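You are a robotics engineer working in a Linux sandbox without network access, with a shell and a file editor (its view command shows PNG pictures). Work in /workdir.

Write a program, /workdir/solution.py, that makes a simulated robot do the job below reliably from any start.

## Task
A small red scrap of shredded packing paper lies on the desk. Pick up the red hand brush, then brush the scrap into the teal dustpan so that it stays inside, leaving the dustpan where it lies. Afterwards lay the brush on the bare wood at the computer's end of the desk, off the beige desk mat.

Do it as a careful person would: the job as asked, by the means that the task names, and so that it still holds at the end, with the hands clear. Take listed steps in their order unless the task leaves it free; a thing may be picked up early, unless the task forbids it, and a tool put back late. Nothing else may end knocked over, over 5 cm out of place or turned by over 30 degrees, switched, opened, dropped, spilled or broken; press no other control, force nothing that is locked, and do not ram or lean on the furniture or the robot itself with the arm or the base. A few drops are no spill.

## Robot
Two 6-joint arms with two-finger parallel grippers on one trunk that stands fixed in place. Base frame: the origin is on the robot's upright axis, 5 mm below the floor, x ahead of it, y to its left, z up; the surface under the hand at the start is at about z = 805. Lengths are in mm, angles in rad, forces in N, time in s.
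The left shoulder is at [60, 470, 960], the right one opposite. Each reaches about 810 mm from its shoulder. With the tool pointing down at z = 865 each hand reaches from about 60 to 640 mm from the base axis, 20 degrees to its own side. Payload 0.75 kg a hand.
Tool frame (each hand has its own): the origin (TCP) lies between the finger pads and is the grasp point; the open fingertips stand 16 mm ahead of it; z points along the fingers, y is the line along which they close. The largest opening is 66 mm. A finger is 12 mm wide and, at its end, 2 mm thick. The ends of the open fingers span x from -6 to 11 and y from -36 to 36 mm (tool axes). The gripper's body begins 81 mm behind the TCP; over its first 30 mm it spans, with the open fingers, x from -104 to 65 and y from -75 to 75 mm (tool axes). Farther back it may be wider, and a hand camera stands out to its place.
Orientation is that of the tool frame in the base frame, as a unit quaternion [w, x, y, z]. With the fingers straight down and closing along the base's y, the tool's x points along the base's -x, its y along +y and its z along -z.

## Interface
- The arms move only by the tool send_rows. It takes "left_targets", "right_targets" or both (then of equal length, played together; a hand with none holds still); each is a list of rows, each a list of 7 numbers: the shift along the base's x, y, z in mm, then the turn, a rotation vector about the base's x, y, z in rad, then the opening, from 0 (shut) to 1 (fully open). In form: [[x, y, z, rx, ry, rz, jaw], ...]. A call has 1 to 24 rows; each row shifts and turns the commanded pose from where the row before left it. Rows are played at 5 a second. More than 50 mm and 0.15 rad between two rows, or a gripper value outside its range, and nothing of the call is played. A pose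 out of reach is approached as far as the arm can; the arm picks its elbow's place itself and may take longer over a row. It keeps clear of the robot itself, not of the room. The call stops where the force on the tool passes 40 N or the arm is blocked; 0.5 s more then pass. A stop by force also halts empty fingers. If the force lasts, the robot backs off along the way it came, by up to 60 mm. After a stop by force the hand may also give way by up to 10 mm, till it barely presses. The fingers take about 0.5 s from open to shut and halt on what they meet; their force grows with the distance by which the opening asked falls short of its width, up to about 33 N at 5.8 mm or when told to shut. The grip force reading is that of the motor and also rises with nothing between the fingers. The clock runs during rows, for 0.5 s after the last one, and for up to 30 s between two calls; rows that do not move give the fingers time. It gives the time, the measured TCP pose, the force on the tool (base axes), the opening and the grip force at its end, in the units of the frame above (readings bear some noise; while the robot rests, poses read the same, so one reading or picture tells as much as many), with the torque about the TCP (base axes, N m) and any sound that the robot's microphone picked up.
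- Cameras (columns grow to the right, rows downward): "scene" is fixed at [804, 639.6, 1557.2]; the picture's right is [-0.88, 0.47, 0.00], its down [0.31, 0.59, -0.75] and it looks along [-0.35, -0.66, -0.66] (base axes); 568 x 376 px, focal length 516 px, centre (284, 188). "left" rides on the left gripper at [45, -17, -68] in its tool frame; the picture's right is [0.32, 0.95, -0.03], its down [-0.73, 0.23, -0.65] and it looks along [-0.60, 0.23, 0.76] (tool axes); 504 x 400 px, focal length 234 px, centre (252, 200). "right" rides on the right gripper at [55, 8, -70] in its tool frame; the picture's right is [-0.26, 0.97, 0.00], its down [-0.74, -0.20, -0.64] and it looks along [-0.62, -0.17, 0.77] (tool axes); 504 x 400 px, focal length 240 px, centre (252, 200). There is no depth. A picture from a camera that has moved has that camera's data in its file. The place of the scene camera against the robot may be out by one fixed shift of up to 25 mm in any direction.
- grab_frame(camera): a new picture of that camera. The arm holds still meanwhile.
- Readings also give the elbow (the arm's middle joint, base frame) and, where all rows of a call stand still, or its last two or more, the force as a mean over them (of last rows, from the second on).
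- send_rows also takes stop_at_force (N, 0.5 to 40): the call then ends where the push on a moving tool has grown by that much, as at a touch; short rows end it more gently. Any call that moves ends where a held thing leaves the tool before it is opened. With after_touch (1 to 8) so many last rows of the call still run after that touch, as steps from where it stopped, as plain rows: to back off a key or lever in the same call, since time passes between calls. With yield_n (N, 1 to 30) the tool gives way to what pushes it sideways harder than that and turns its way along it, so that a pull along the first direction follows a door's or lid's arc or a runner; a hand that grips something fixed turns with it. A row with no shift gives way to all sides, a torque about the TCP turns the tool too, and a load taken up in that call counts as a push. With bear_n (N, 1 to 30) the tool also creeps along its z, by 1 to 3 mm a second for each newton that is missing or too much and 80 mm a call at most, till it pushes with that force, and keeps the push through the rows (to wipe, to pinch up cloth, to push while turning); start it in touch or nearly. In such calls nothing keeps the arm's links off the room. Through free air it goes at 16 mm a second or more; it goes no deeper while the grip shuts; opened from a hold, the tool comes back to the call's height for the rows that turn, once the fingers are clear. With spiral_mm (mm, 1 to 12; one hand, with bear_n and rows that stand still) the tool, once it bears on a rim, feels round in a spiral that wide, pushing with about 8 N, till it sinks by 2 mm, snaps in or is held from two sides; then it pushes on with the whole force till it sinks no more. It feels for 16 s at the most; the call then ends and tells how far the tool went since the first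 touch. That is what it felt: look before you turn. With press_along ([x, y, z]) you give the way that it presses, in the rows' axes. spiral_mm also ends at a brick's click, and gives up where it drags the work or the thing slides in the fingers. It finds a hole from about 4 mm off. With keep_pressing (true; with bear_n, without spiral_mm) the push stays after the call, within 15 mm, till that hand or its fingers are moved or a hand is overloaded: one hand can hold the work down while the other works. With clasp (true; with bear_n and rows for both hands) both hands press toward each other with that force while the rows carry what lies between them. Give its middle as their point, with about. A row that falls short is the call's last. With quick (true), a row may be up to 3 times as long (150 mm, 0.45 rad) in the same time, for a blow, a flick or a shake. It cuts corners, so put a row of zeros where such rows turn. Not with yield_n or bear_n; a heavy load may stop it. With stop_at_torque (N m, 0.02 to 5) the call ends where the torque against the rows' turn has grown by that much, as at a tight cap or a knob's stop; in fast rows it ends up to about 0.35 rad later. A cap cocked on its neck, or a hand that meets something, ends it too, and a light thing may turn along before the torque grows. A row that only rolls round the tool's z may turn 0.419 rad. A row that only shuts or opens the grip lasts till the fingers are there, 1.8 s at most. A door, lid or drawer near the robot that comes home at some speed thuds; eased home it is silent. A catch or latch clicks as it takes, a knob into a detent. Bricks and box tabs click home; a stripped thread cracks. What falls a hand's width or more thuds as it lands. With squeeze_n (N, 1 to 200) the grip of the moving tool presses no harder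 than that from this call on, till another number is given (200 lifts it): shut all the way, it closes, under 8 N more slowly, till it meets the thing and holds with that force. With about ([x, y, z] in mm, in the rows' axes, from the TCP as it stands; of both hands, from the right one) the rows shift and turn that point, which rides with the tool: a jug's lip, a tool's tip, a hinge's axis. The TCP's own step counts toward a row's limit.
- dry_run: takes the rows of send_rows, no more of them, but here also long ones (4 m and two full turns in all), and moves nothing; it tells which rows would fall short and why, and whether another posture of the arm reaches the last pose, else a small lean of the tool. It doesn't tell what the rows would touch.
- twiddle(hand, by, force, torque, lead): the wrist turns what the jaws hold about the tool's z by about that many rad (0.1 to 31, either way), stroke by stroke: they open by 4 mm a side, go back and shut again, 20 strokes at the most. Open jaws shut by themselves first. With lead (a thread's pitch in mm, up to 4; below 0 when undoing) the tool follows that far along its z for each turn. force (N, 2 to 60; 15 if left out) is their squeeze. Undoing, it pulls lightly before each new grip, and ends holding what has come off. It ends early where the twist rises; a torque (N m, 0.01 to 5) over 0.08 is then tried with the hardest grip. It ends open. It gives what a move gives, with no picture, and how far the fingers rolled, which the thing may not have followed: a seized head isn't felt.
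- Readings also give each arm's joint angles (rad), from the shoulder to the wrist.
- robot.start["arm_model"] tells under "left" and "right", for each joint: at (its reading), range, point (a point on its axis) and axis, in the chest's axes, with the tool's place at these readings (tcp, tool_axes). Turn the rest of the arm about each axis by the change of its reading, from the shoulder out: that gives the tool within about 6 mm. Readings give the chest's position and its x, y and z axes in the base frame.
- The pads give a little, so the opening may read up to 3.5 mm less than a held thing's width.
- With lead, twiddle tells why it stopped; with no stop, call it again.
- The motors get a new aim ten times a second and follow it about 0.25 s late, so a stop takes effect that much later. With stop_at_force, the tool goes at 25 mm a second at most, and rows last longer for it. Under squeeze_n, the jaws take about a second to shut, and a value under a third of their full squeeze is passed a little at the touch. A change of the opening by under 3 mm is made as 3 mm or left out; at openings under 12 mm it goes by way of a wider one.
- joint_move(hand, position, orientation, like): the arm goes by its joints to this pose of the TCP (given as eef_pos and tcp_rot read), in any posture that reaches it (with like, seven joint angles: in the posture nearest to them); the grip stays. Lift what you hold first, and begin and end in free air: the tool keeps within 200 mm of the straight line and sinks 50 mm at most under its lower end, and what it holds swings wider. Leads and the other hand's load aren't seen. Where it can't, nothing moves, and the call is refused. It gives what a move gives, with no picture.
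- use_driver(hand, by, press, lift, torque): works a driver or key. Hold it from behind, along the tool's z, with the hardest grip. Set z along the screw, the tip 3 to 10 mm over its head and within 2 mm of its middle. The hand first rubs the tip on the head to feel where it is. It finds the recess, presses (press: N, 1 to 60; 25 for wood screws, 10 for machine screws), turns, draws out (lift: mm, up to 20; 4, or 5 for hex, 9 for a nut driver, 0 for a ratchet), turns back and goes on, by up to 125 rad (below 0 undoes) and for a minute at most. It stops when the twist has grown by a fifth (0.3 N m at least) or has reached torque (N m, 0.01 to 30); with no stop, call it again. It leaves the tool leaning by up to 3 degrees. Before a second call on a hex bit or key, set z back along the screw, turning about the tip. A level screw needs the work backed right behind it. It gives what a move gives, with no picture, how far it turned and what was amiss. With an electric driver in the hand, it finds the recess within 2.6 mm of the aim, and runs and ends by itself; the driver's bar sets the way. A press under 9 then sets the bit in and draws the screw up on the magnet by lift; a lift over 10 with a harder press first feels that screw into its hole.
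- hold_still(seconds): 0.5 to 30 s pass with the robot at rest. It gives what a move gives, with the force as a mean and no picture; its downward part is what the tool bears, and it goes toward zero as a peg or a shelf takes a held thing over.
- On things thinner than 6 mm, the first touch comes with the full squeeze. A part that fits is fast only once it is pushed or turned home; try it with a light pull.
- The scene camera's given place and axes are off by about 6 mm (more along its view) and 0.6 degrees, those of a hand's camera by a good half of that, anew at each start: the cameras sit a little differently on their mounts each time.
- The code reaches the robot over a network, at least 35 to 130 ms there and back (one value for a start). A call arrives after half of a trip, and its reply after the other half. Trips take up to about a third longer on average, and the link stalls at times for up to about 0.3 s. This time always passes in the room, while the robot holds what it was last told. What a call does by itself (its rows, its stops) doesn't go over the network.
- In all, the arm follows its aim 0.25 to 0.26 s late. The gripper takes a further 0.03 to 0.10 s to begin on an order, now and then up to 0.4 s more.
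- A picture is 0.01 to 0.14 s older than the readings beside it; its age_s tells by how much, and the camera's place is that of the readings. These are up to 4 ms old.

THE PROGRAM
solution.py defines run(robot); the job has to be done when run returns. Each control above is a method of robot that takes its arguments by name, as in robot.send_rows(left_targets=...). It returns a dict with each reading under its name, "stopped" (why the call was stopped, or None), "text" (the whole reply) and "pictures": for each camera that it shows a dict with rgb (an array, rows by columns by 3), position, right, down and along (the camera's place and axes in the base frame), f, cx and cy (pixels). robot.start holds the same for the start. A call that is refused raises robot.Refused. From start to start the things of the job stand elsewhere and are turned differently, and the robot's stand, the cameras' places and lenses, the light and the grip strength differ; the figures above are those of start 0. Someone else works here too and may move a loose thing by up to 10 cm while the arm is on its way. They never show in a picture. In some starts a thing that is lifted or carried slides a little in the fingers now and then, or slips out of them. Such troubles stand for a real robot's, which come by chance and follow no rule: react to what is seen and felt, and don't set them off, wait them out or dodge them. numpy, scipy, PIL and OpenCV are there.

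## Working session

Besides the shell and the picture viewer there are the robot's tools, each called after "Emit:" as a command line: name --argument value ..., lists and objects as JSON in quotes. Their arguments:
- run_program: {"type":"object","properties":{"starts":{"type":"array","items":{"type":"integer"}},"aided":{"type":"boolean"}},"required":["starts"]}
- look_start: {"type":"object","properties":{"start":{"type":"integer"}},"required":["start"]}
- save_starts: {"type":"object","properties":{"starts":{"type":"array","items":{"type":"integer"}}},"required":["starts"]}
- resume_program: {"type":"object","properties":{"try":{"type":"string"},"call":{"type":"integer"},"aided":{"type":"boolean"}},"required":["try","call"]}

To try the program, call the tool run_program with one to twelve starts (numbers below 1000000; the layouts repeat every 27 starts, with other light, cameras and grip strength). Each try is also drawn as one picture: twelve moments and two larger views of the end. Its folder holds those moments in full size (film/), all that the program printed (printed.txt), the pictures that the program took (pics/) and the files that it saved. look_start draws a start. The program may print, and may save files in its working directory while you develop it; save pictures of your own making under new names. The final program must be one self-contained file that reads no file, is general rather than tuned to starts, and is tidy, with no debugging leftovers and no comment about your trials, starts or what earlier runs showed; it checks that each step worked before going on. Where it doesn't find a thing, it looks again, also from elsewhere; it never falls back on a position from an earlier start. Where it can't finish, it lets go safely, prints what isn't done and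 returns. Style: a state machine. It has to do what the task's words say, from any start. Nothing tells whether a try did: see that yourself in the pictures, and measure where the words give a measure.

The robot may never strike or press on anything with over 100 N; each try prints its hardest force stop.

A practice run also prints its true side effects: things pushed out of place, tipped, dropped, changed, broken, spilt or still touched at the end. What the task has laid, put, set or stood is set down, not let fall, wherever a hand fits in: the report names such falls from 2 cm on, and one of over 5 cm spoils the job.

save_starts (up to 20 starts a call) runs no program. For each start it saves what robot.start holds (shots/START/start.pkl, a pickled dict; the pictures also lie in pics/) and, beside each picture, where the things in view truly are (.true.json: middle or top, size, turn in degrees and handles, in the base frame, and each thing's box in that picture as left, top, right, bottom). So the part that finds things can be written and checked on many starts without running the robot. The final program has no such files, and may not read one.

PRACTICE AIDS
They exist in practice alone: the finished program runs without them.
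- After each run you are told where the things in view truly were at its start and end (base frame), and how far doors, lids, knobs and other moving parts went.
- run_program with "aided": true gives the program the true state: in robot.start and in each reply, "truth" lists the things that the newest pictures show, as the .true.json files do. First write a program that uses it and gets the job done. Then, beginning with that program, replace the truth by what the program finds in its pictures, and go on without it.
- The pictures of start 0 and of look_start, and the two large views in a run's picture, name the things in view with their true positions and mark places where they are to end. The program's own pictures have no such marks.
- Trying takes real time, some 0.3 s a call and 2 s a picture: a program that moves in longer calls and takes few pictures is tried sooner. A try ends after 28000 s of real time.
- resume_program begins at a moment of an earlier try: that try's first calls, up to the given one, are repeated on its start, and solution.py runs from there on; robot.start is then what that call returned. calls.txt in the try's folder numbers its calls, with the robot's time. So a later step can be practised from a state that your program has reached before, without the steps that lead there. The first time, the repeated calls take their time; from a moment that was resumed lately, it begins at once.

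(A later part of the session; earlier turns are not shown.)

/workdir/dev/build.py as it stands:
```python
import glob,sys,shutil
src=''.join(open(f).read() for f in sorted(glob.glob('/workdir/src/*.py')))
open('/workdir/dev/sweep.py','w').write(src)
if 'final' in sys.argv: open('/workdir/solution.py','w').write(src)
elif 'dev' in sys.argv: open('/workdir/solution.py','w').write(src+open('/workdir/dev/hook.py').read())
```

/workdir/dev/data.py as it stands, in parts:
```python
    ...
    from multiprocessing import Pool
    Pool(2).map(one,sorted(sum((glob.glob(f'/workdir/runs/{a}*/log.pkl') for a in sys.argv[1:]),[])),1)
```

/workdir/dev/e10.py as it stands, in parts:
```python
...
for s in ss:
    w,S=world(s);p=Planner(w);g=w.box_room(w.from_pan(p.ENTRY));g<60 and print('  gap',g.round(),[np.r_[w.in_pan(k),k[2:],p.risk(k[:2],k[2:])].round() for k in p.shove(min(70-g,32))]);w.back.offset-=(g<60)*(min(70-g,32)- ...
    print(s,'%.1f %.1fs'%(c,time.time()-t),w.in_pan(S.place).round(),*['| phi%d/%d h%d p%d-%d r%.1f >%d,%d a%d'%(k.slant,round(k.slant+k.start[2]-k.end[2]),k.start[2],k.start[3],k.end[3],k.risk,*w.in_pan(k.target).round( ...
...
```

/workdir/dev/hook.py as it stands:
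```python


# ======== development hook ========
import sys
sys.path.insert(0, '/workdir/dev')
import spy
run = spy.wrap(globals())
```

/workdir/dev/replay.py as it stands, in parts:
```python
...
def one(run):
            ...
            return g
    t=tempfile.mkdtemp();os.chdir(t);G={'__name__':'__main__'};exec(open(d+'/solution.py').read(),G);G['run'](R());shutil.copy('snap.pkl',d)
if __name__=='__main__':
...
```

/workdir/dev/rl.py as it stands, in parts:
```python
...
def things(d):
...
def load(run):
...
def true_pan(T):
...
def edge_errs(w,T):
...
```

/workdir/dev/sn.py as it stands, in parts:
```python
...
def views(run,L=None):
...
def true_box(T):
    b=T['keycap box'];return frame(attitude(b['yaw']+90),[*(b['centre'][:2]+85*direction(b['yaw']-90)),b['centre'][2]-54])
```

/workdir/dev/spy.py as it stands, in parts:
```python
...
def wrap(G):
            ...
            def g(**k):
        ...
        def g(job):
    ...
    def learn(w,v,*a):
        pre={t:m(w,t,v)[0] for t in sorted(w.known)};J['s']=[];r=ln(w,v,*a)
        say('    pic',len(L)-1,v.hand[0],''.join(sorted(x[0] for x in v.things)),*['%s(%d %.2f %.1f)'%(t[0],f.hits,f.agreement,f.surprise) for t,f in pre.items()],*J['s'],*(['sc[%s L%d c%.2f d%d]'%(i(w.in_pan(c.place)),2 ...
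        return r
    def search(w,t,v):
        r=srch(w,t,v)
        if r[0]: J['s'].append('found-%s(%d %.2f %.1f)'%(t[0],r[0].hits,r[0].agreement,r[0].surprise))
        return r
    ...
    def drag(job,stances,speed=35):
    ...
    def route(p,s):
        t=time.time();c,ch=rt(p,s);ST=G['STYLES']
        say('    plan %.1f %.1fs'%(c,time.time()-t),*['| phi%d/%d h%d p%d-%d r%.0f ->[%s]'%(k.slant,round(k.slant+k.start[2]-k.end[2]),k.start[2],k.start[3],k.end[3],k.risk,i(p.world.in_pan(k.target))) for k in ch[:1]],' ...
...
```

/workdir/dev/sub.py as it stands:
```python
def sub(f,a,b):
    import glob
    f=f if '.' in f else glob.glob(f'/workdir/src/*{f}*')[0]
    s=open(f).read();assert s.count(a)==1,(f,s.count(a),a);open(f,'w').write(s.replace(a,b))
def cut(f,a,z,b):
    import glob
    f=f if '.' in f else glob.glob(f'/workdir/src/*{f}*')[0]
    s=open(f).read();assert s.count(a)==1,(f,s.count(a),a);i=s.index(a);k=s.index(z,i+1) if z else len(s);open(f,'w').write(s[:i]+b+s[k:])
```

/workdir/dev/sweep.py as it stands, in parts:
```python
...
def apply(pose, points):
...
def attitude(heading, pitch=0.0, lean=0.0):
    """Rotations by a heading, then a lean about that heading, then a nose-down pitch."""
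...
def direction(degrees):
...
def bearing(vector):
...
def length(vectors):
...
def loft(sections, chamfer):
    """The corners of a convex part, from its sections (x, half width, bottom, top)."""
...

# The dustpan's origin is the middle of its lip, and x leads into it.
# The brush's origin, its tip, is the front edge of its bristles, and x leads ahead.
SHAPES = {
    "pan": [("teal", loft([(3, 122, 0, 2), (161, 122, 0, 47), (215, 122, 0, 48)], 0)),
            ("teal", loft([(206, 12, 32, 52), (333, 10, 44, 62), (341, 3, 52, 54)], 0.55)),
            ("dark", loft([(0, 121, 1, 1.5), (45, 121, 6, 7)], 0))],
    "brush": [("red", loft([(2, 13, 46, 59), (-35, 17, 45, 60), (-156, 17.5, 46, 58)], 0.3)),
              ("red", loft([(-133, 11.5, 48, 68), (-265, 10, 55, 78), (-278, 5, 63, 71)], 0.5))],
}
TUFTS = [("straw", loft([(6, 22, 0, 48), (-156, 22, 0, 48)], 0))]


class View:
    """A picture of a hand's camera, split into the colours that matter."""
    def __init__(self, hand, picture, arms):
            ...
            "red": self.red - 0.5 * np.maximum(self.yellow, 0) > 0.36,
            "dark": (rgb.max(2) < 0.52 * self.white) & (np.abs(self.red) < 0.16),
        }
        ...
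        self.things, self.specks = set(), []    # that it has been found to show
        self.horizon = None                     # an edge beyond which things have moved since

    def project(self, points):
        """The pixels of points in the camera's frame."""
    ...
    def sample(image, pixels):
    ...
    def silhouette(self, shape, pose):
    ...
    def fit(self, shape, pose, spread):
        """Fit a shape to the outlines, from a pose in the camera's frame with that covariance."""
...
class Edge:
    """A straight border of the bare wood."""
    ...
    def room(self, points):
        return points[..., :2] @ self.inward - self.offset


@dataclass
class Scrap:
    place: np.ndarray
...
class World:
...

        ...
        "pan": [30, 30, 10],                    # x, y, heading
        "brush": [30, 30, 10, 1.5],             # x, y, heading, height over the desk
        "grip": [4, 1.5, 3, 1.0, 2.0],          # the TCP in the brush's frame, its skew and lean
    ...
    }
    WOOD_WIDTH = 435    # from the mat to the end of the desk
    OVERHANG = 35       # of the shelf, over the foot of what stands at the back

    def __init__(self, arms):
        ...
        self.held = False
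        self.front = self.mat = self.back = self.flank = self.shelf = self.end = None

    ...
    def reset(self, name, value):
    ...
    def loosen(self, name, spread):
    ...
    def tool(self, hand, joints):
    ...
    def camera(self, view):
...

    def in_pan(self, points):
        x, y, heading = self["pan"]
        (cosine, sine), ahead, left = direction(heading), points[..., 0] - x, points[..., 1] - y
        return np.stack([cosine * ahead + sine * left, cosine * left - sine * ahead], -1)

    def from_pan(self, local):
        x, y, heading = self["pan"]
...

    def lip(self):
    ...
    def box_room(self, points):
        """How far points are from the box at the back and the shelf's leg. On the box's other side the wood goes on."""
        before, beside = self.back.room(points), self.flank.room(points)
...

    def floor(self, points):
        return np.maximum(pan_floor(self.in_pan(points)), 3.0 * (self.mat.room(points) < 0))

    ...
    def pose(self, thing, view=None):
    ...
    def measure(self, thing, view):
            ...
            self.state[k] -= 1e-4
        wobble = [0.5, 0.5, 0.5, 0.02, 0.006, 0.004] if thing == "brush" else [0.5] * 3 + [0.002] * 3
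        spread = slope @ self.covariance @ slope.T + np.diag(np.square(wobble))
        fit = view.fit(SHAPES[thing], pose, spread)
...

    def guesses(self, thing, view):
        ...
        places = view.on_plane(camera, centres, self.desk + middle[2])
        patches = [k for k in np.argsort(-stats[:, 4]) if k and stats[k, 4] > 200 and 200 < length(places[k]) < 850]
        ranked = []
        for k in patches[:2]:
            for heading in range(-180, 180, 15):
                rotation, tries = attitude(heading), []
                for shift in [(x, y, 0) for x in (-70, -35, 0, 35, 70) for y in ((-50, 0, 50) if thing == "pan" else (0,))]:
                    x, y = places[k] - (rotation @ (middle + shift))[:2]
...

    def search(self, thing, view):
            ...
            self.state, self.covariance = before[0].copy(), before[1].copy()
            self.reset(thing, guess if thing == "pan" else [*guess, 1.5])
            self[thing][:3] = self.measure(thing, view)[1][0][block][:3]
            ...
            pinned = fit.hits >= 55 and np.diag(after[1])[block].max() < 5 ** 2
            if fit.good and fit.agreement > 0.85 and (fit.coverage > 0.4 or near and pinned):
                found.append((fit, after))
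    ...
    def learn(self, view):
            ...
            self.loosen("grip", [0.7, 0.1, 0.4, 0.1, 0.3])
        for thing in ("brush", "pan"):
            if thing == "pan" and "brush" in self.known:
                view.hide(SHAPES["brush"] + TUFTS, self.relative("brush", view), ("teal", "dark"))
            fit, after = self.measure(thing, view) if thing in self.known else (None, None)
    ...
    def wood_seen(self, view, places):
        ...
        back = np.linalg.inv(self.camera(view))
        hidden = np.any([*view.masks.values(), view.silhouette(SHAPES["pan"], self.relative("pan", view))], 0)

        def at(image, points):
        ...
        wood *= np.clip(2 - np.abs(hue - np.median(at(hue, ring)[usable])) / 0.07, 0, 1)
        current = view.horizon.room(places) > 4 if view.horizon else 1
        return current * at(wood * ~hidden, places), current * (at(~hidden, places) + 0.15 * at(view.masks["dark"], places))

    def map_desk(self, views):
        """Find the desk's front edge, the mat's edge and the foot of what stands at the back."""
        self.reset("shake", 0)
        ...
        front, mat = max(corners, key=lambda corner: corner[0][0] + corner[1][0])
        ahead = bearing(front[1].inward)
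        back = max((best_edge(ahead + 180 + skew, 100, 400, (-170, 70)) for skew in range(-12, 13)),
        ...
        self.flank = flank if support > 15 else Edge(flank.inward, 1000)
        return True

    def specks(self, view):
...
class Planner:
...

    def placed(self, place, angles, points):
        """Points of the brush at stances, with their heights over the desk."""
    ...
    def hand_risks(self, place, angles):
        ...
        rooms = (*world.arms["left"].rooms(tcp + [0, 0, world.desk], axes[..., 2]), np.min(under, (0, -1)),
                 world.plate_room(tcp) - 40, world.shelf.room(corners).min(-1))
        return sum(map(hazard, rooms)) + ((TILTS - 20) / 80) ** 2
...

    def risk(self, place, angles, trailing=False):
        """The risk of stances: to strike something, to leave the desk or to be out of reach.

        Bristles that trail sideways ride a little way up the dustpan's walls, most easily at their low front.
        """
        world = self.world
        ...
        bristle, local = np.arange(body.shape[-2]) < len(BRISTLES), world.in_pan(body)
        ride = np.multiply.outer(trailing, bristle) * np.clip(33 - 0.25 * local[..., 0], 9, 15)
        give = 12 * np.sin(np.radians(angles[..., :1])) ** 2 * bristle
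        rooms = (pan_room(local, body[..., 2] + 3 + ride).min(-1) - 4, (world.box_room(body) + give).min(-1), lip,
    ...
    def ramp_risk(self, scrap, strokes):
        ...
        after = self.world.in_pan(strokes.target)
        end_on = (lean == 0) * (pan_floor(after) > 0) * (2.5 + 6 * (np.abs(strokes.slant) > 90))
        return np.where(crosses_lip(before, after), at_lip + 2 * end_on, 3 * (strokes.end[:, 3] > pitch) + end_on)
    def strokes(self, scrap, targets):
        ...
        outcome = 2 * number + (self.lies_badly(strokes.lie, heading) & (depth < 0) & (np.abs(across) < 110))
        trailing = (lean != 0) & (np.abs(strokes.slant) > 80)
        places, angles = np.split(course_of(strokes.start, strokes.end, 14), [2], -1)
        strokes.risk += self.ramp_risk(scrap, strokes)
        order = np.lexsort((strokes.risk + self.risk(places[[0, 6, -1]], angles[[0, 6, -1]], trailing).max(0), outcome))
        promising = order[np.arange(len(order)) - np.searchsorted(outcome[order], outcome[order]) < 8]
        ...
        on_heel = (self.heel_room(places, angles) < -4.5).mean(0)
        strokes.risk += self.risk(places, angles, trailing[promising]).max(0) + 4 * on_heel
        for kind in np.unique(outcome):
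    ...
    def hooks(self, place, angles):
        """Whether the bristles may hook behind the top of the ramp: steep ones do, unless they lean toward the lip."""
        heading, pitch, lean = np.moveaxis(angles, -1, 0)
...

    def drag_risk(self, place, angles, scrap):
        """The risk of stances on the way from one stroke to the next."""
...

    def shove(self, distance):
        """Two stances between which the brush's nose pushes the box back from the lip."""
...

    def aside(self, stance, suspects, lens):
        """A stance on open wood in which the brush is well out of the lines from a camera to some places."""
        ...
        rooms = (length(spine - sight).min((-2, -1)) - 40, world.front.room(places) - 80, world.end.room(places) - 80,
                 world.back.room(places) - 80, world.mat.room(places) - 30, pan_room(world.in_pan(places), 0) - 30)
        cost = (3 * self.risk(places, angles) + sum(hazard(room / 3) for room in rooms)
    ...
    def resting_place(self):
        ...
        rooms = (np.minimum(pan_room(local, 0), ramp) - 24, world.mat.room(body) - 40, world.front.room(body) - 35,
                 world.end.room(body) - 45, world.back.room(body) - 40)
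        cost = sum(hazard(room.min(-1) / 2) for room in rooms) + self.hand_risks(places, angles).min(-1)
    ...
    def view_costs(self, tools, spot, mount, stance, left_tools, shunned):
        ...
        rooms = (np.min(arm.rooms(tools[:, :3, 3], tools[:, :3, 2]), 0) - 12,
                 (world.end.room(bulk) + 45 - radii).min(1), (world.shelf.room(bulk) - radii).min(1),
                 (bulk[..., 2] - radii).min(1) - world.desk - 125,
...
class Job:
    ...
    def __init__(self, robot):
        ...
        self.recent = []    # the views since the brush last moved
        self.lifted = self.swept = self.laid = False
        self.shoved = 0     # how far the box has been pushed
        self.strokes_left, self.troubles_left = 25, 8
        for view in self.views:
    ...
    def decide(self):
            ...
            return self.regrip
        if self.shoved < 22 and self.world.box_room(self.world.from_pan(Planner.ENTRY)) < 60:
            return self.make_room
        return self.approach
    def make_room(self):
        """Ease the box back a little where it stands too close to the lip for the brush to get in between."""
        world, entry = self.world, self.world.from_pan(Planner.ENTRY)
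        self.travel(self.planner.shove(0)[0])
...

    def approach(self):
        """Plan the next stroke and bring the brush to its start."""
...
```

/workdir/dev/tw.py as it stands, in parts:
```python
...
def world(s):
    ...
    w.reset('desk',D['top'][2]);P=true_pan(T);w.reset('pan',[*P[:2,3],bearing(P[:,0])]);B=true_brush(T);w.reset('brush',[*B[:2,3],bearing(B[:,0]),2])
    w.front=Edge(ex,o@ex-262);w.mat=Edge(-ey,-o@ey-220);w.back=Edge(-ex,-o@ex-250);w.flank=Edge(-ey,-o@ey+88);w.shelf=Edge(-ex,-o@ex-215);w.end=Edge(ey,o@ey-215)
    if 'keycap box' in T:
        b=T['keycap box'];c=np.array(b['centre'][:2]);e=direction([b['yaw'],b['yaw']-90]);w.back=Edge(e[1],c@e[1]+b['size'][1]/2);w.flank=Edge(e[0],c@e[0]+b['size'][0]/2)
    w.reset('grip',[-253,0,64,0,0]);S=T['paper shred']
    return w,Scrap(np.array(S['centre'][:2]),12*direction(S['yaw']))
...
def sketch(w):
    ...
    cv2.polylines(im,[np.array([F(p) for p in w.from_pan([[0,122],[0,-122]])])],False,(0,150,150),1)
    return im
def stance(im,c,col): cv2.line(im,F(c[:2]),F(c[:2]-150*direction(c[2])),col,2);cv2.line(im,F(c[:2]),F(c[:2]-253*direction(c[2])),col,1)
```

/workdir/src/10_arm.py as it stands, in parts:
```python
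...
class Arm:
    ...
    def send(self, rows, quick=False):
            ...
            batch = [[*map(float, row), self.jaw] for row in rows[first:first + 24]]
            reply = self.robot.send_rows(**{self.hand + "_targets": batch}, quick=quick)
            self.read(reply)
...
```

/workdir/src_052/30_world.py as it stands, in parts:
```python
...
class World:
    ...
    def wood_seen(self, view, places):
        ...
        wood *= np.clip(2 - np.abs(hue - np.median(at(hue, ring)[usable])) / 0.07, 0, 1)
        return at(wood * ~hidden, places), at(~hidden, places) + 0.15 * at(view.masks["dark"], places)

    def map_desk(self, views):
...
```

View /workdir/dev/m.png

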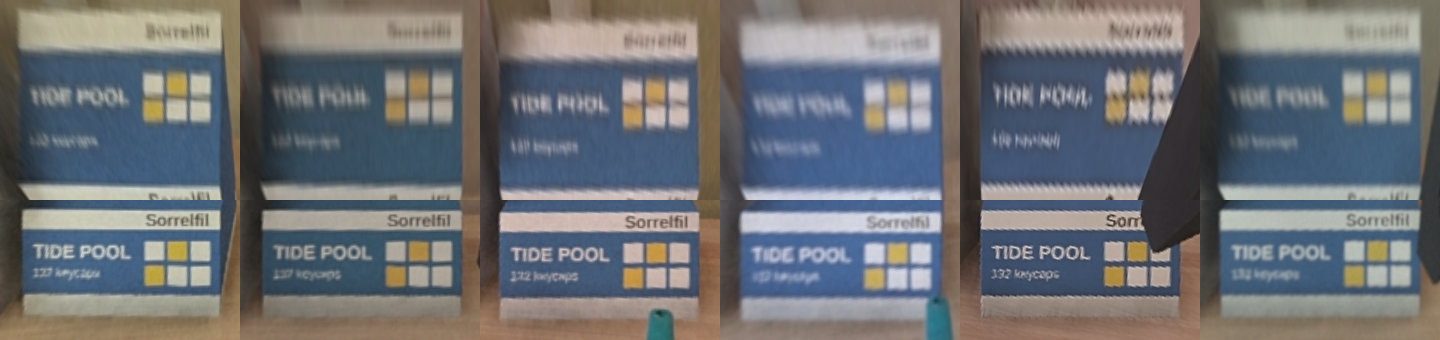

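```bash
cd /workdir/dev && cp -r ../src ../src_055 && python - <<'E'
from sub import *
sub('view','''# The dustpan's origin is the middle of its lip, and x leads into it.
''','''# The origins of the dustpan and of the box behind it are the middles of their fronts, and x leads into them.
''')
sub('view','''(-278, 5, 63, 71)], 0.5))],
''','''(-278, 5, 63, 71)], 0.5))],
    "box": [("blue", loft([(0, 100, 25, 87), (0.5, 100, 25, 87)], 0)),
            ("blue", loft([(0, 100, 107.5, 108), (129, 100, 107.5, 108)], 0)),
            ("blue", loft([(0, 0.2, 25, 87), (170, 0.2, 25, 87)], 0) - [0, 100, 0])],
''')
sub('view','''            "dark": (rgb''','''            "blue": ndimage.binary_fill_holes((self.red < -0.1) & (self.yellow < np.minimum(-0.1, 0.35 * self.red))),
            "dark": (rgb''')
sub('view','''        self.horizon = None                     # an edge beyond which things have moved since
''','')
sub('world','''        "brush": [30, 30, 10, 1.5], ''','''        "box": [30, 30, 10],
        "brush": [30, 30, 10, 1.5], ''')
sub('world','''    OVERHANG = 35       # of the shelf, over the foot of what stands at the back
''','''    WOOD_DEPTH = 507    # from the desk's front edge to the leg of the shelf
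    OVERHANG = 35       # of the shelf
    WOBBLE = {"brush": [0.5] * 3 + [0.02, 0.006, 0.004], "pan": [0.5] * 3 + [0.002] * 3, "box": [2.5] * 3 + [0.012] * 3}
''')
sub('world','''self.back = self.flank = self.shelf = self.end = None''','''self.back = self.end = None''')
cut('world','''        """How far points are from the box at the back and''','''    def floor(''','''        """How far points are from the box and from the shelf's leg, beside which the wood goes on."""
        back = self.back.room(points)
        if "box" not in self.known:
            return back
        before, beside = np.moveaxis(np.abs(self.local("box", points) - [85, 0]) - [85, 100], -1, 0)
        room = np.where(np.minimum(before, beside) > 0, np.hypot(before, beside), np.maximum(before, beside))
        return np.min([room, back + 70, np.maximum(back, self.mat.room(points) - 90)], 0)

''')
sub('world','''    def in_pan(self, points):
        x, y, heading = self["pan"]
''','''    def local(self, thing, points):
        x, y, heading = self[thing]
''')
sub('world','''    def from_pan(self''','''    def in_pan(self, points):
        return self.local("pan", points)

    def from_pan(self''')
sub('world','''        wobble = [0.5, 0.5, 0.5, 0.02, 0.006, 0.004] if thing == "brush" else [0.5] * 3 + [0.002] * 3
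''','')
sub('world','np.square(wobble)','np.square(self.WOBBLE[thing])')
sub('world','200 < length(places[k]) < 850]','200 < length(places[k]) < 1000]')
sub('world','''((-50, 0, 50) if thing == "pan" else (0,))''','''((0,) if thing == "brush" else (-50, 0, 50))''')
sub('world','''guess if thing == "pan" else [*guess, 1.5])''','''[*guess, 1.5] if thing == "brush" else guess)''')
sub('world','''        for thing in ("brush", "pan"):''','''        for thing in ("brush", "pan", "box"):''')
sub('world','''("teal", "dark"))''','''("teal", "dark", "blue"))''')
sub('world','''        current = view.horizon.room(places) > 4 if view.horizon else 1
        return current * at(wood * ~hidden, places), current * (at(~hidden, places) + 0.15 * at(view.masks["dark"], places))
''','''        return at(wood * ~hidden, places), at(~hidden, places) + 0.15 * at(view.masks["dark"], places)
''')
sub('world','''"""Find the desk's front edge, the mat's edge and the foot of what stands at the back."""''','''"""Find the borders of the bare wood from the desk's front edge and the mat's edge."""''')
cut('world','''        ahead = bearing(front[1].inward)''','''        return True
''','''        if front[0] < 90 or mat[0] < 70:
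            return False
        self.front, self.mat = front[1], mat[1]
        self.back, self.end = self.front.opposite(self.WOOD_DEPTH), self.mat.opposite(self.WOOD_WIDTH)
''')
sub('world','''self.inward - self.offset
''','''self.inward - self.offset

    def opposite(self, distance):
        return Edge(-self.inward, -self.offset - distance)
''')
sub('plan','world.shelf.room(corners).min(-1))','world.back.room(corners).min(-1) - world.OVERHANG)')
sub('plan','(world.shelf.room(bulk) - radii).min(1)','(world.back.room(bulk) - world.OVERHANG - radii).min(1)')
sub('plan','world.back.room(places) - 80, world','world.box_room(places) - 80, world')
sub('plan','world.back.room(body) - 40)','world.back.room(body) - 40, world.box_room(body) - 35)')
cut('plan','    def shove(','    def aside(','''    def before_box(self):
        """The stance from which the brush's nose can push the box back from the lip."""
        world, heading = self.world, self.world["box"][2]
        places = world.from_pan([0, -145]) + np.arange(-30, 50, 2.0)[:, None, None] * direction(heading)
        angles = np.array([(wrap(heading) + skew, pitch, 0) for skew in range(-15, 16, 5) for pitch in (6, 12, 18, 24)])
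        return best_stance(places, angles, self.risk(places, angles) + world.box_room(places) / 30 + np.abs(wrap(angles[:, 0] - heading)) / 30)

''')
sub('job','''        self.lifted = self.swept = self.laid = False
        self.shoved = 0     # how far the box has been pushed
''','''        self.lifted = self.made_room = self.swept = self.laid = False
''')
sub('job','''        if self.shoved < 22 and self.world.box_room(self.world.from_pan(Planner.ENTRY)) < 60:
''','''        if "box" in self.world.known and self.planner.gap() < 66 and not self.made_room:
''')
cut('job','''        world, entry = self.world, self''','''    def approach(''','''        world, stance = self.world, self.planner.before_box()
        self.travel(stance)
        self.confirm("box", 0)
        self.made_room = True
        home, way = world["box"][:2].copy(), np.r_[direction(world["box"][2]), 0, 0, 0]
        for _ in range(8):
            wanted = min(88 - self.planner.gap(), 37 - length(world["box"][:2] - home))
            if wanted < 3:
                break
            stance = stance + min(wanted, 11) * way
            self.drag([stance], 6)
            world.loosen("box", [7, 3, 2])
            self.confirm("box", 0)
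        self.drag([stance - 18 * way], 15)
        return self.find_scrap

''')
sub('plan','''    def placed(self''','''    def gap(self):
        return self.world.box_room(self.world.from_pan(self.ENTRY))

    def placed(self''')
cut('plan','''        """Whether the bristles may hook behind''','''    def drag_risk''','''        """Whether the bristles may hook behind the top of the ramp. They slide over it if they slope well toward the lip."""
        heading, pitch, lean = np.moveaxis(angles, -1, 0)
        depth, across = np.moveaxis(self.world.in_pan(place), -1, 0)
        inward = wrap(heading - self.world["pan"][2])
        bent = (attitude(inward, pitch, lean) @ attitude(0, 0, -40 * np.sign(inward)))[..., 2]
        slides = (-bent[..., 0] > 1.9 * bent[..., 2]) | (pitch <= 6) & (np.abs(inward) < 95)
        return (depth > 0) & (depth < 65) & (np.abs(across) < 122) & ~slides | (self.heel_room(place, angles) < 1)

''')
sub('plan','''    def risk(self, place, angles, trailing=False):''','''    def risk(self, place, angles, slant=0.0):''')
sub('plan','''        Bristles that trail sideways ride a little way up the dustpan's walls, most easily at their low front.
''','''        Bristles that move at a slant to the brush trail, and so ride a little way up the
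        dustpan's walls. If they also move backward, they only do so where the walls are low.
''')
sub('plan','''        ride = np.multiply.outer(trailing, bristle) * np.clip(33 - 0.25 * local[..., 0], 9, 15)
''','''        slant = np.abs(slant)[..., None]
        ride = (bristle & (80 < slant) & (slant < 130)) * np.clip(33 - 0.25 * local[..., 0], 9, 15)
        ride *= (slant < 95) | (local[..., 0] < 80)
''')
sub('plan','''        trailing = (lean != 0) & (np.abs(strokes.slant) > 80)
''','')
sub('plan','angles[[0, 6, -1]], trailing)','angles[[0, 6, -1]], strokes.slant)')
sub('plan','trailing[promising]','strokes.slant')
sub('/workdir/dev/tw.py',"w.back=Edge(-ex,-o@ex-250);w.flank=Edge(-ey,-o@ey+88);w.shelf=Edge(-ex,-o@ex-215)","w.back=Edge(-ex,-o@ex-245)")
cut('/workdir/dev/tw.py',"        b=T['keycap box'];","    w.reset('grip'","        b=T['keycap box'];w.reset('box',[*(b['centre'][:2]+85*direction(b['yaw']-90)),b['yaw']+90]);w.known.add('box')\n")
sub('/workdir/dev/tw.py',"    return im\n","    cv2.polylines(im,[np.array([F(p) for p in apply(w.pose('box'),[[0,100,0],[0,-100,0],[170,-100,0],[170,100,0]])])],True,(0,0,200),2)\n    return im\n")
cut('/workdir/dev/e10.py',"g=w.box_room(","t=time.time()","""g=p.gap()
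    if g<66: k=p.before_box();print('  gap',g.round(),np.r_[w.in_pan(k),k[2:],p.risk(k[:2],k[2:])].round());w['box'][:2]+=min(87-g,35)*direction(w['box'][2])
    """)
sub('/workdir/dev/spy.py',"''.join(sorted(x[0] for x in v.things)),*['%s(%d %.2f %.1f)'%(t[0],","''.join(sorted(x[0].replace('b',x[-1].replace('h','b')) for x in v.things)),*['%s(%d %.2f %.1f)'%(t[:2],")
sub('/workdir/dev/spy.py',"'found-%s(%d %.2f %.1f)'%(t[0],","'found-%s(%d %.2f %.1f)'%(t[:2],")
E
python build.py; cat > e40.py <<'E'
"replay logs through the present filter; box errors in the pan's frame"
from sn import *
import glob,time
def one(f):
    L=pickle.load(open(f,'rb'));name=f.split('/')[-2];T={};t0=time.process_time()
    for d in L[::-1]: T.update(things(d))
    class F: start=L[0]
    job=Job(F);w=job.world;A=job.left;closed=False;out=[];N=0
    for n,d in enumerate(L[1:110],1):
        _,k=d['call'];t=things(d);T.update(t)
        if 'pic' in d:
            v=View(d['cam'],d['pic'],job.arms);job.views.append(v);w.learn(v);N+=1
            if 'box' in v.things and 'keycap box' in T and 'pan' in w.known:
                a,b=np.linalg.inv(w.pose('pan'))@w.pose('box'),np.linalg.inv(true_pan(T))@true_box(T);e=np.linalg.inv(b)@a;out.append('%d:%d,%d,%d'%(n,*np.r_[e[:2,3],bearing(e[:,0])].round()))
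            continue
        for h,a in job.arms.items():
            a.read(d)
            for row in k.get(h+'_targets',[]): a.jaw=row[6]
        if A.jaw==0 and not w.mat: w.map_desk(job.views);out.append(str(edge_errs(w,T)))
        if not w.held and 15<A.width<26:
            t=(np.linalg.inv(w.pose('brush'))@w.tool('left',A.joints))[:3,3];w.reset('grip',[t[0],0,t[2],0,0]);w.held=True
        if closed and A.jaw==1:
            if w.held: Q=w.pose('brush');w.held=False;w.reset('brush',[*Q[:2,3],bearing(Q[:,0]),0])
            w.loosen('brush',[30,30,5,1])
        closed=A.jaw==0
    return '%s %d/%d %.1fs '%(name[9:],len(out)-1,N,(time.process_time()-t0)/N)+' '.join(out[:9]+out[9:][-1:])
if __name__=='__main__':
    from multiprocessing import Pool
    print('\n'.join(Pool(2).map(one,sorted(sum((glob.glob(f'/workdir/runs/{a}*/log.pkl') for a in sys.argv[1:]),[])),1)))
E
pkill -f replay.py; timeout 560 python e40.py 054 055
```

```text
353 28/40 0.8s 2:-10,-1,-1 4:-10,1,0 6:-9,1,0 10:-9,1,0 [-1. -5.  5. -0. -4. -2.] 24:-9,1,0 36:-8,2,0 40:-8,1,0 42:-8,1,0 106:-5,-1,0
354 24/31 0.8s 2:-13,11,-1 4:-5,10,-1 6:-7,1,-1 [-1.  2.  1.  5. -5. -6.] 29:-7,2,-1 34:-7,2,-1 38:-5,0,0 40:-3,0,0 57:-4,1,0 108:-6,3,0
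364 25/37 0.7s 6:-6,0,0 [-5.  1. -1.  7. -1. -4.] 26:-7,2,0 41:-5,2,0 44:-4,2,0 46:-3,1,0 48:-3,1,0 52:-4,1,0 55:-4,1,0 107:-3,2,0
367 28/32 0.5s 2:-20,10,180 4:-20,10,179 6:-17,7,179 10:-16,8,179 [-2. -3.  6.  5. -3. -2.] 27:-41,29,178 35:-14,3,179 41:-18,7,179 45:-19,4,179 108:-22,9,-180
370 0/33 0.5s [ 4.  4.  3.  3. -9. -9.]
374 25/31 0.7s 2:-9,0,0 4:-7,0,0 6:-6,0,0 [-2. -0.  1.  3. -4. -4.] 26:-7,1,0 31:-6,0,0 35:-12,6,-2 37:-11,5,-2 40:-10,5,-2 106:-2,0,-1
375 27/35 0.8s 4:-6,2,-1 6:-7,2,0 [ 1.  3.  3.  6. -7. -8.] 24:-7,4,0 28:-8,3,0 31:-8,3,0 33:-8,3,0 35:-8,3,0 39:-7,3,0 99:-7,-1,0
376 15/20 0.7s 2:-41,61,-178 4:-28,9,177 6:-20,8,178 10:-14,58,-178 [-9. -2. -0.  8.  3. -0.] 29:-26,11,178 34:-26,5,178 38:-42,11,177 40:-41,10,177 73:-27,9,-179
378 15/22 0.8s 4:-9,-2,0 6:-8,0,0 [  6.   1.   7.  -0. -11.  -8.] 31:-8,1,0 35:-9,1,0 37:-9,1,0 44:-8,1,0 46:-8,1,0 48:-8,1,0 72:-7,1,0
382 15/21 0.7s 2:-30,4,180 4:-30,4,179 6:-28,4,179 [-1. -3.  4.  3. -3. -3.] 26:-27,5,179 29:-28,5,179 33:-28,4,179 35:-28,4,179 38:-27,3,179 54:-21,-25,-180
389 17/32 0.8s 2:-7,0,1 6:-7,-1,1 [ -3.  10.  26.  44.  -4. -10.] 23:-10,3,1 27:-9,3,1 31:-8,2,1 34:-8,2,1 36:-8,2,1 48:-7,2,1 94:-5,3,1
392 16/25 0.7s 2:6,32,177 6:-21,6,179 8:-22,6,179 10:-20,6,179 12:-33,6,179 16:-27,11,-175 [ 1.  0.  3.  1. -6. -5.] 34:-29,10,-175 38:-24,8,-177 60:-17,3,179
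393 11/19 0.6s 2:-7,4,-1 4:-7,3,-2 6:-7,2,-1 [ 0. -2.  3. -0. -5. -4.] 36:-7,3,-1 40:-7,3,-1 42:-7,4,-1 46:-7,4,-1 49:-7,4,-1 61:-7,2,-1
395 0/27 0.7s [-2. -1.  2.  3. -3. -3.]
396 12/18 0.6s 2:-5,2,1 4:-5,2,1 6:-6,2,1 [ 1.  1.  1.  2. -6. -6.] 29:-6,2,0 37:-6,3,0 39:-6,3,0 41:-6,4,0 43:-6,4,0 61:-7,4,0
398 15/21 0.8s 2:-10,17,0 4:-9,7,1 6:-9,6,1 [-2.  3. -2.  4. -3. -6.] 28:-9,6,1 31:-9,5,1 35:-10,5,1 37:-10,5,0 44:-10,4,0 69:-11,5,0
399 16/22 0.8s 2:-12,11,0 4:-7,78,-1 6:-6,78,0 [-2.  3. -2.  4. -4. -6.] 35:-7,78,0 39:-8,78,0 41:-10,1,0 44:-12,2,0 48:-10,2,0 77:-10,3,0
404 21/26 0.6s 4:-9,-3,1 6:-8,-2,0 [-1. -1.  2.  2. -4. -4.] 26:-8,-1,0 30:-8,-1,0 33:-8,-1,0 35:-8,0,0 37:-8,0,0 39:-9,0,0 81:-8,0,1
```

```bash
cd /workdir/dev && cat > e41.py <<'E'
from sn import *
ims=[]
for a in sys.argv[1:]:
    run,ns=a.split(':')
    for n,mk,raw,T in views(run):
        if str(n) in ns.split(','):
            v=mk();im=np.asarray(raw,np.uint8).copy();im[v.masks['blue']]=(0,0,255)
            for p in v.outlines['blue'][0]: cv2.circle(im,tuple(p.round().astype(int)),1,(255,255,0),-1)
            ims.append(cv2.resize(im,(378,300)));print(a,'keycap box' in T)
cv2.imwrite('m.png',np.hstack(ims)[...,::-1])
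E
python e41.py 054_start370:6 055_start395:6 055_start399:4,6
```

```text
054_start370:6 False
055_start395:6 False
055_start399:4,6 True
055_start399:4,6 True
```

View /workdir/dev/m.png

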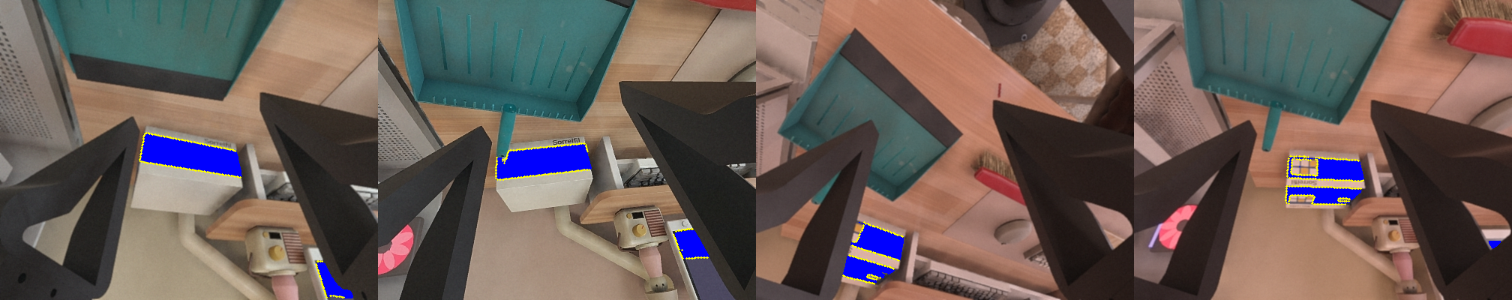

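```bash
cd /workdir/dev && cat > e42.py <<'E'
from rl import *
from truth import truth
import glob
B={}
def add(s,T):
    if 'keycap box' in T and 'standing desk right end_top' in T and s%27 not in B:
        D=T['standing desk right end_top'];b=T['keycap box'];B[s%27]=np.r_[(np.array(b['centre'][:2])-D['top'][:2])@direction([D['yaw']+90,D['yaw']+180]).T,wrap(b['yaw']-D['yaw']),b.get('tilt',0),b['size'][2]].round().astype(int)
for s in range(40): add(s,truth(s))
for f in sorted(glob.glob('../runs/05[345]*/log.pkl')):
    T={}
    for d in pickle.load(open(f,'rb'))[::-1]: T.update(things(d))
    add(int(f.split('start')[1].split('/')[0]),T)
print(*['%d%s'%(k,B[k].tolist()) for k in sorted(B)])
E
python e42.py; python - <<'E'
from sub import *
sub('view','''(0, 100, 25, 87), (0.5, 100, 25, 87)''','''(0, 100, 27, 89), (0.5, 100, 27, 89)''')
sub('view','''(0, 100, 107.5, 108), (129, 100, 107.5, 108)''','''(0, 100, 111, 111.5), (129, 100, 111, 111.5)''')
sub('view','''(0, 0.2, 25, 87), (170, 0.2, 25, 87)''','''(0, 0.2, 27, 89), (170, 0.2, 27, 89)''')
sub('view','''(self.red < -0.1) & (self.yellow < np.minimum(-0.1, 0.35 * self.red))''','''(self.red + self.yellow < -0.16) & (self.yellow < np.minimum(-0.08, 0.35 * self.red))''')
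sub('world','''            for heading in range(-180, 180, 15):''','''            for heading in range(-45, 46, 15) if thing == "box" else range(-180, 180, 15):''')
sub('world','''(fit.coverage > 0.4 or''','''(fit.coverage > (0.3 if thing == "box" else 0.4) or''')
sub('/workdir/dev/e40.py',"            continue\n","            elif 'box' in v.things: out.append('%d:%s'%(n,w['box'].round().astype(int)))\n            continue\n")
sub('/workdir/dev/e40.py',"out[:9]+out[9:][-1:]","out[:6]+out[6:][-1:]")
sub('/workdir/dev/e40.py',";out.append(str(edge_errs(w,T)))","")
E
python build.py; timeout 560 python e40.py 054 055
```

```text
0[341, 5, 0, 0, 108] 1[335, 12, 4, 0, 108] 2[343, 14, -1, 0, 108] 3[332, 16, -2, 0, 108] 4[341, 14, 4, 180, 108] 5[339, 6, 0, 0, 108] 6[335, 13, -3, 0, 108] 8[342, 12, 1, 0, 108] 9[336, 7, 0, 0, 108] 10[336, 16, -3, 0, 108] 11[329, 13, 3, 0, 108] 12[336, 16, -3, 0, 108] 13[333, 18, 1, 0, 108] 14[335, 13, -3, 180, 108] 15[336, 8, -7, 0, 108] 16[337, 12, 8, 180, 108] 18[335, 7, 10, 0, 108] 20[327, 14, 7, 0, 108] 21[332, 19, -1, 0, 108] 22[343, 11, 4, 0, 108] 23[332, 10, -7, 0, 108] 24[327, 7, 13, 0, 108] 25[331, 6, 5, 180, 108] 26[326, 4, -7, 0, 108]multiprocessing.pool.RemoteTraceback: 
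"""
Traceback (most recent call last):
  File "/workdir/dev/e40.py", line 12, in one
    v=View(d['cam'],d['pic'],job.arms);job.views.append(v);w.learn(v);N+=1
                                                           ~~~~~~~^^^
  File "/workdir/dev/sweep.py", line 591, in learn
    self.reset("rise", self.floor(self.pose("brush", view)[:2, 3]))
                       ~~~~~~~~~~^^^^^^^^^^^^^^^^^^^^^^^^^^^^^^^^^
  File "/workdir/dev/sweep.py", line 494, in floor
    return np.maximum(pan_floor(self.in_pan(points)), 3.0 * (self.mat.room(points) < 0))
                                                             ^^^^^^^^^^^^^
AttributeError: 'NoneType' object has no attribute 'room'
"""

The above exception was the direct cause of the following exception:

Traceback (most recent call last):
  File "/workdir/dev/e40.py", line 30, in <module>
    print('\n'.join(Pool(2).map(one,sorted(sum((glob.glob(f'/workdir/runs/{a}*/log.pkl') for a in sys.argv[1:]),[])),1)))
                    ~~~~~~~~~~~^^^^^^^^^^^^^^^^^^^^^^^^^^^^^^^^^^^^^^^^^^^^^^^^^^^^^^^^^^^^^^^^^^^^^^^^^^^^^^^^^^^^^^^^
AttributeError: 'NoneType' object has no attribute 'room'
```

```bash
cd /workdir/dev && python - <<'E'
from sub import *
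sub('world','''        hidden = np.any([*view.masks.values(), view.silhouette(SHAPES["pan"], self.relative("pan", view))], 0)
''','''        hidden = np.any([*map(view.masks.get, ("teal", "red", "dark")), view.silhouette(SHAPES["pan"], self.relative("pan", view))], 0)
''')
E
python build.py; timeout 560 python e40.py 054 055 2>&1 | tail -20
```

```text
    self.reset("rise", self.floor(self.pose("brush", view)[:2, 3]))
                       ~~~~~~~~~~^^^^^^^^^^^^^^^^^^^^^^^^^^^^^^^^^
  File "/workdir/dev/sweep.py", line 494, in floor
    return np.maximum(pan_floor(self.in_pan(points)), 3.0 * (self.mat.room(points) < 0))
                                                             ^^^^^^^^^^^^^
AttributeError: 'NoneType' object has no attribute 'room'
"""

The above exception was the direct cause of the following exception:

Traceback (most recent call last):
  File "/workdir/dev/e40.py", line 30, in <module>
    print('\n'.join(Pool(2).map(one,sorted(sum((glob.glob(f'/workdir/runs/{a}*/log.pkl') for a in sys.argv[1:]),[])),1)))
                    ~~~~~~~~~~~^^^^^^^^^^^^^^^^^^^^^^^^^^^^^^^^^^^^^^^^^^^^^^^^^^^^^^^^^^^^^^^^^^^^^^^^^^^^^^^^^^^^^^^^
AttributeError: 'NoneType' object has no attribute 'room'
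```

```bash
cd /workdir/dev && python - <<'E'
from sub import *
sub('/workdir/dev/e40.py',"if A.jaw==0 and not w.mat: w.map_desk(job.views)","if A.jaw==0 and not w.mat and not w.map_desk(job.views): out.insert(0,'NOMAP %s %s'%(w['pan'],w['desk']));break")
E
timeout 560 python e40.py 054 055 2>&1 | tail -20
```

```text
353 28/40 0.7s 2:-5,-1,-1 4:-5,0,-1 6:-5,0,0 10:-5,0,0 24:-5,1,0 36:-5,1,0 106:-2,-1,0
354 23/31 0.7s 2:-7,19,-3 4:-3,31,-2 6:-3,0,-1 29:-5,0,-1 34:-4,0,-1 38:-1,0,0 108:-3,3,0
364 30/37 0.7s 2:-4,-1,-1 6:-3,0,0 10:-2,22,0 26:-4,12,0 36:-4,8,0 38:-3,7,0 107:-1,2,0
367 12/32 0.6s 2:-138,34,-2 27:-148,37,-2 31:-144,37,-2 45:-26,1,-1 47:-26,1,-1 50:-24,0,-1 108:-201,35,0
370 19/33 0.5s 2:[ 693 -114  -11] 6:[ 720 -111   -8] 10:[ 721 -115  -10] 28:[ 720 -114   -9] 36:[ 718 -110   -9] 38:[ 718 -110   -9] 106:[ 724 -117   -8]
374 24/31 0.7s 2:-6,-2,-2 4:-5,-4,-1 6:-4,-2,-1 26:-4,-1,-1 31:-3,-1,-1 35:-9,5,-3 106:0,1,-1
375 26/35 0.8s 4:-4,2,0 6:-4,2,0 19:-3,2,0 24:-3,3,0 28:-5,3,0 31:-5,3,0 99:-5,-1,0
376 1/5 0.9s NOMAP [ 680.3 -208.1 -183.7] [800.7] 2:-157,15,-1
378 15/22 0.7s 4:-7,-1,-1 6:-5,0,-1 27:-5,1,0 31:-6,1,-1 35:-6,1,-1 37:-6,1,-1 72:-4,1,0
382 -1/21 0.5s 
389 16/32 0.7s 2:-3,0,0 6:-3,4,1 23:-5,4,1 27:-4,3,1 31:-4,3,1 34:-5,3,1 104:-3,3,0
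392 5/25 0.8s 2:-109,62,-1 4:-157,24,-5 6:-147,10,-1 12:-214,15,-2 51:-171,-33,0 60:-150,-67,-1
393 12/19 0.6s 2:-3,-2,0 4:-4,-2,0 6:-4,-2,0 36:-4,-3,0 38:-4,-3,0 40:-4,-3,0 61:-4,-3,0
395 11/27 0.6s 6:[764 -70   3] 27:[766 -77   3] 30:[766 -77   3] 43:[767 -76   3] 45:[766 -75   3] 47:[765 -75   3] 76:[767 -74   3]
396 11/18 0.6s 2:-3,2,1 4:-4,2,1 6:-4,2,1 29:-4,2,1 37:-4,2,0 39:-3,2,0 61:-4,3,0
398 15/21 0.7s 2:-3,5,1 4:-4,4,1 6:-4,3,1 28:-4,4,1 31:-4,3,1 35:-5,3,1 69:-6,2,0
399 15/22 0.7s 2:-9,12,-2 4:-8,12,-2 6:-7,7,-2 8:-7,11,-2 32:-7,9,-2 35:-7,8,-2 76:-7,5,-1
404 20/26 0.6s 4:-6,-1,0 6:-5,-1,0 26:-5,-1,0 30:-5,0,0 33:-5,0,0 35:-5,0,0 81:-5,0,0
```

```bash
cd /workdir/dev && cp -r ../src ../src_label && python - <<'E'
from sub import *
sub('world','''        for thing in ("brush", "pan", "box"):''','''        for thing in ("brush", "pan"):''')
E
python build.py; cat > e43.py <<'E'
"rectified desk before the box, per view, in the true box's frame"
from sn import *
import glob,time
def one(f):
    L=pickle.load(open(f,'rb'));name=f.split('/')[-2];T={}
    for d in L[::-1]: T.update(things(d))
    if 'keycap box' not in T: return []
    class F: start=L[0]
    job=Job(F);w=job.world;A=job.left;closed=False;out=[]
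    for n,d in enumerate(L[1:110],1):
        _,k=d['call'];t=things(d);T.update(t)
        if 'pic' in d:
            v=View(d['cam'],d['pic'],job.arms);job.views.append(v);w.learn(v)
            if 'pan' in v.things and v.hand=='right':
                B=w.pose('pan')@np.linalg.inv(true_pan(T))@true_box(T);y,x=np.meshgrid(np.arange(130,-130,-1.),np.arange(30,-50,-1.));P=apply(B,np.stack([x,y,0*y],-1));P[...,2]=w.desk
                im=v.sample(v.rgb,v.project(apply(np.linalg.inv(w.camera(v)),P)));wd,sh=w.wood_seen(v,P[...,:2]);out.append((name[9:],n,im,wd,sh))
            continue
        for h,a in job.arms.items():
            a.read(d)
            for row in k.get(h+'_targets',[]): a.jaw=row[6]
        if A.jaw==0 and not w.mat: w.map_desk(job.views)
        if not w.held and 15<A.width<26:
            t=(np.linalg.inv(w.pose('brush'))@w.tool('left',A.joints))[:3,3];w.reset('grip',[t[0],0,t[2],0,0]);w.held=True
        if closed and A.jaw==1:
            if w.held: Q=w.pose('brush');w.held=False;w.reset('brush',[*Q[:2,3],bearing(Q[:,0]),0])
            w.loosen('brush',[30,30,5,1])
        closed=A.jaw==0
    return out
if __name__=='__main__':
    from multiprocessing import Pool
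    R=Pool(2).map(one,sorted(glob.glob('/workdir/runs/054*/log.pkl')),1);pickle.dump(R,open('foot.pkl','wb'));rows=[]
    for r in R:
        r=[o for o in r if o[4][30].mean()>.5][:20:4]
        if len(r)<5: continue
        t=[]
        for nm,n,im,wd,sh in r:
            k=np.vstack([im,np.dstack([wd*255,wd*255,np.maximum(wd,(1-sh)*.5)*255])]).clip(0,255).astype(np.uint8);k[[30,110],::4]=(255,0,0);cv2.putText(k,f'{nm}:{n}',(0,75),0,.4,(255,255,0));t.append(k)
        rows.append(np.hstack(t))
    cv2.imwrite('m.png',np.vstack(rows)[...,::-1])
E
timeout 560 python e43.py
```

```text
(no output)
```

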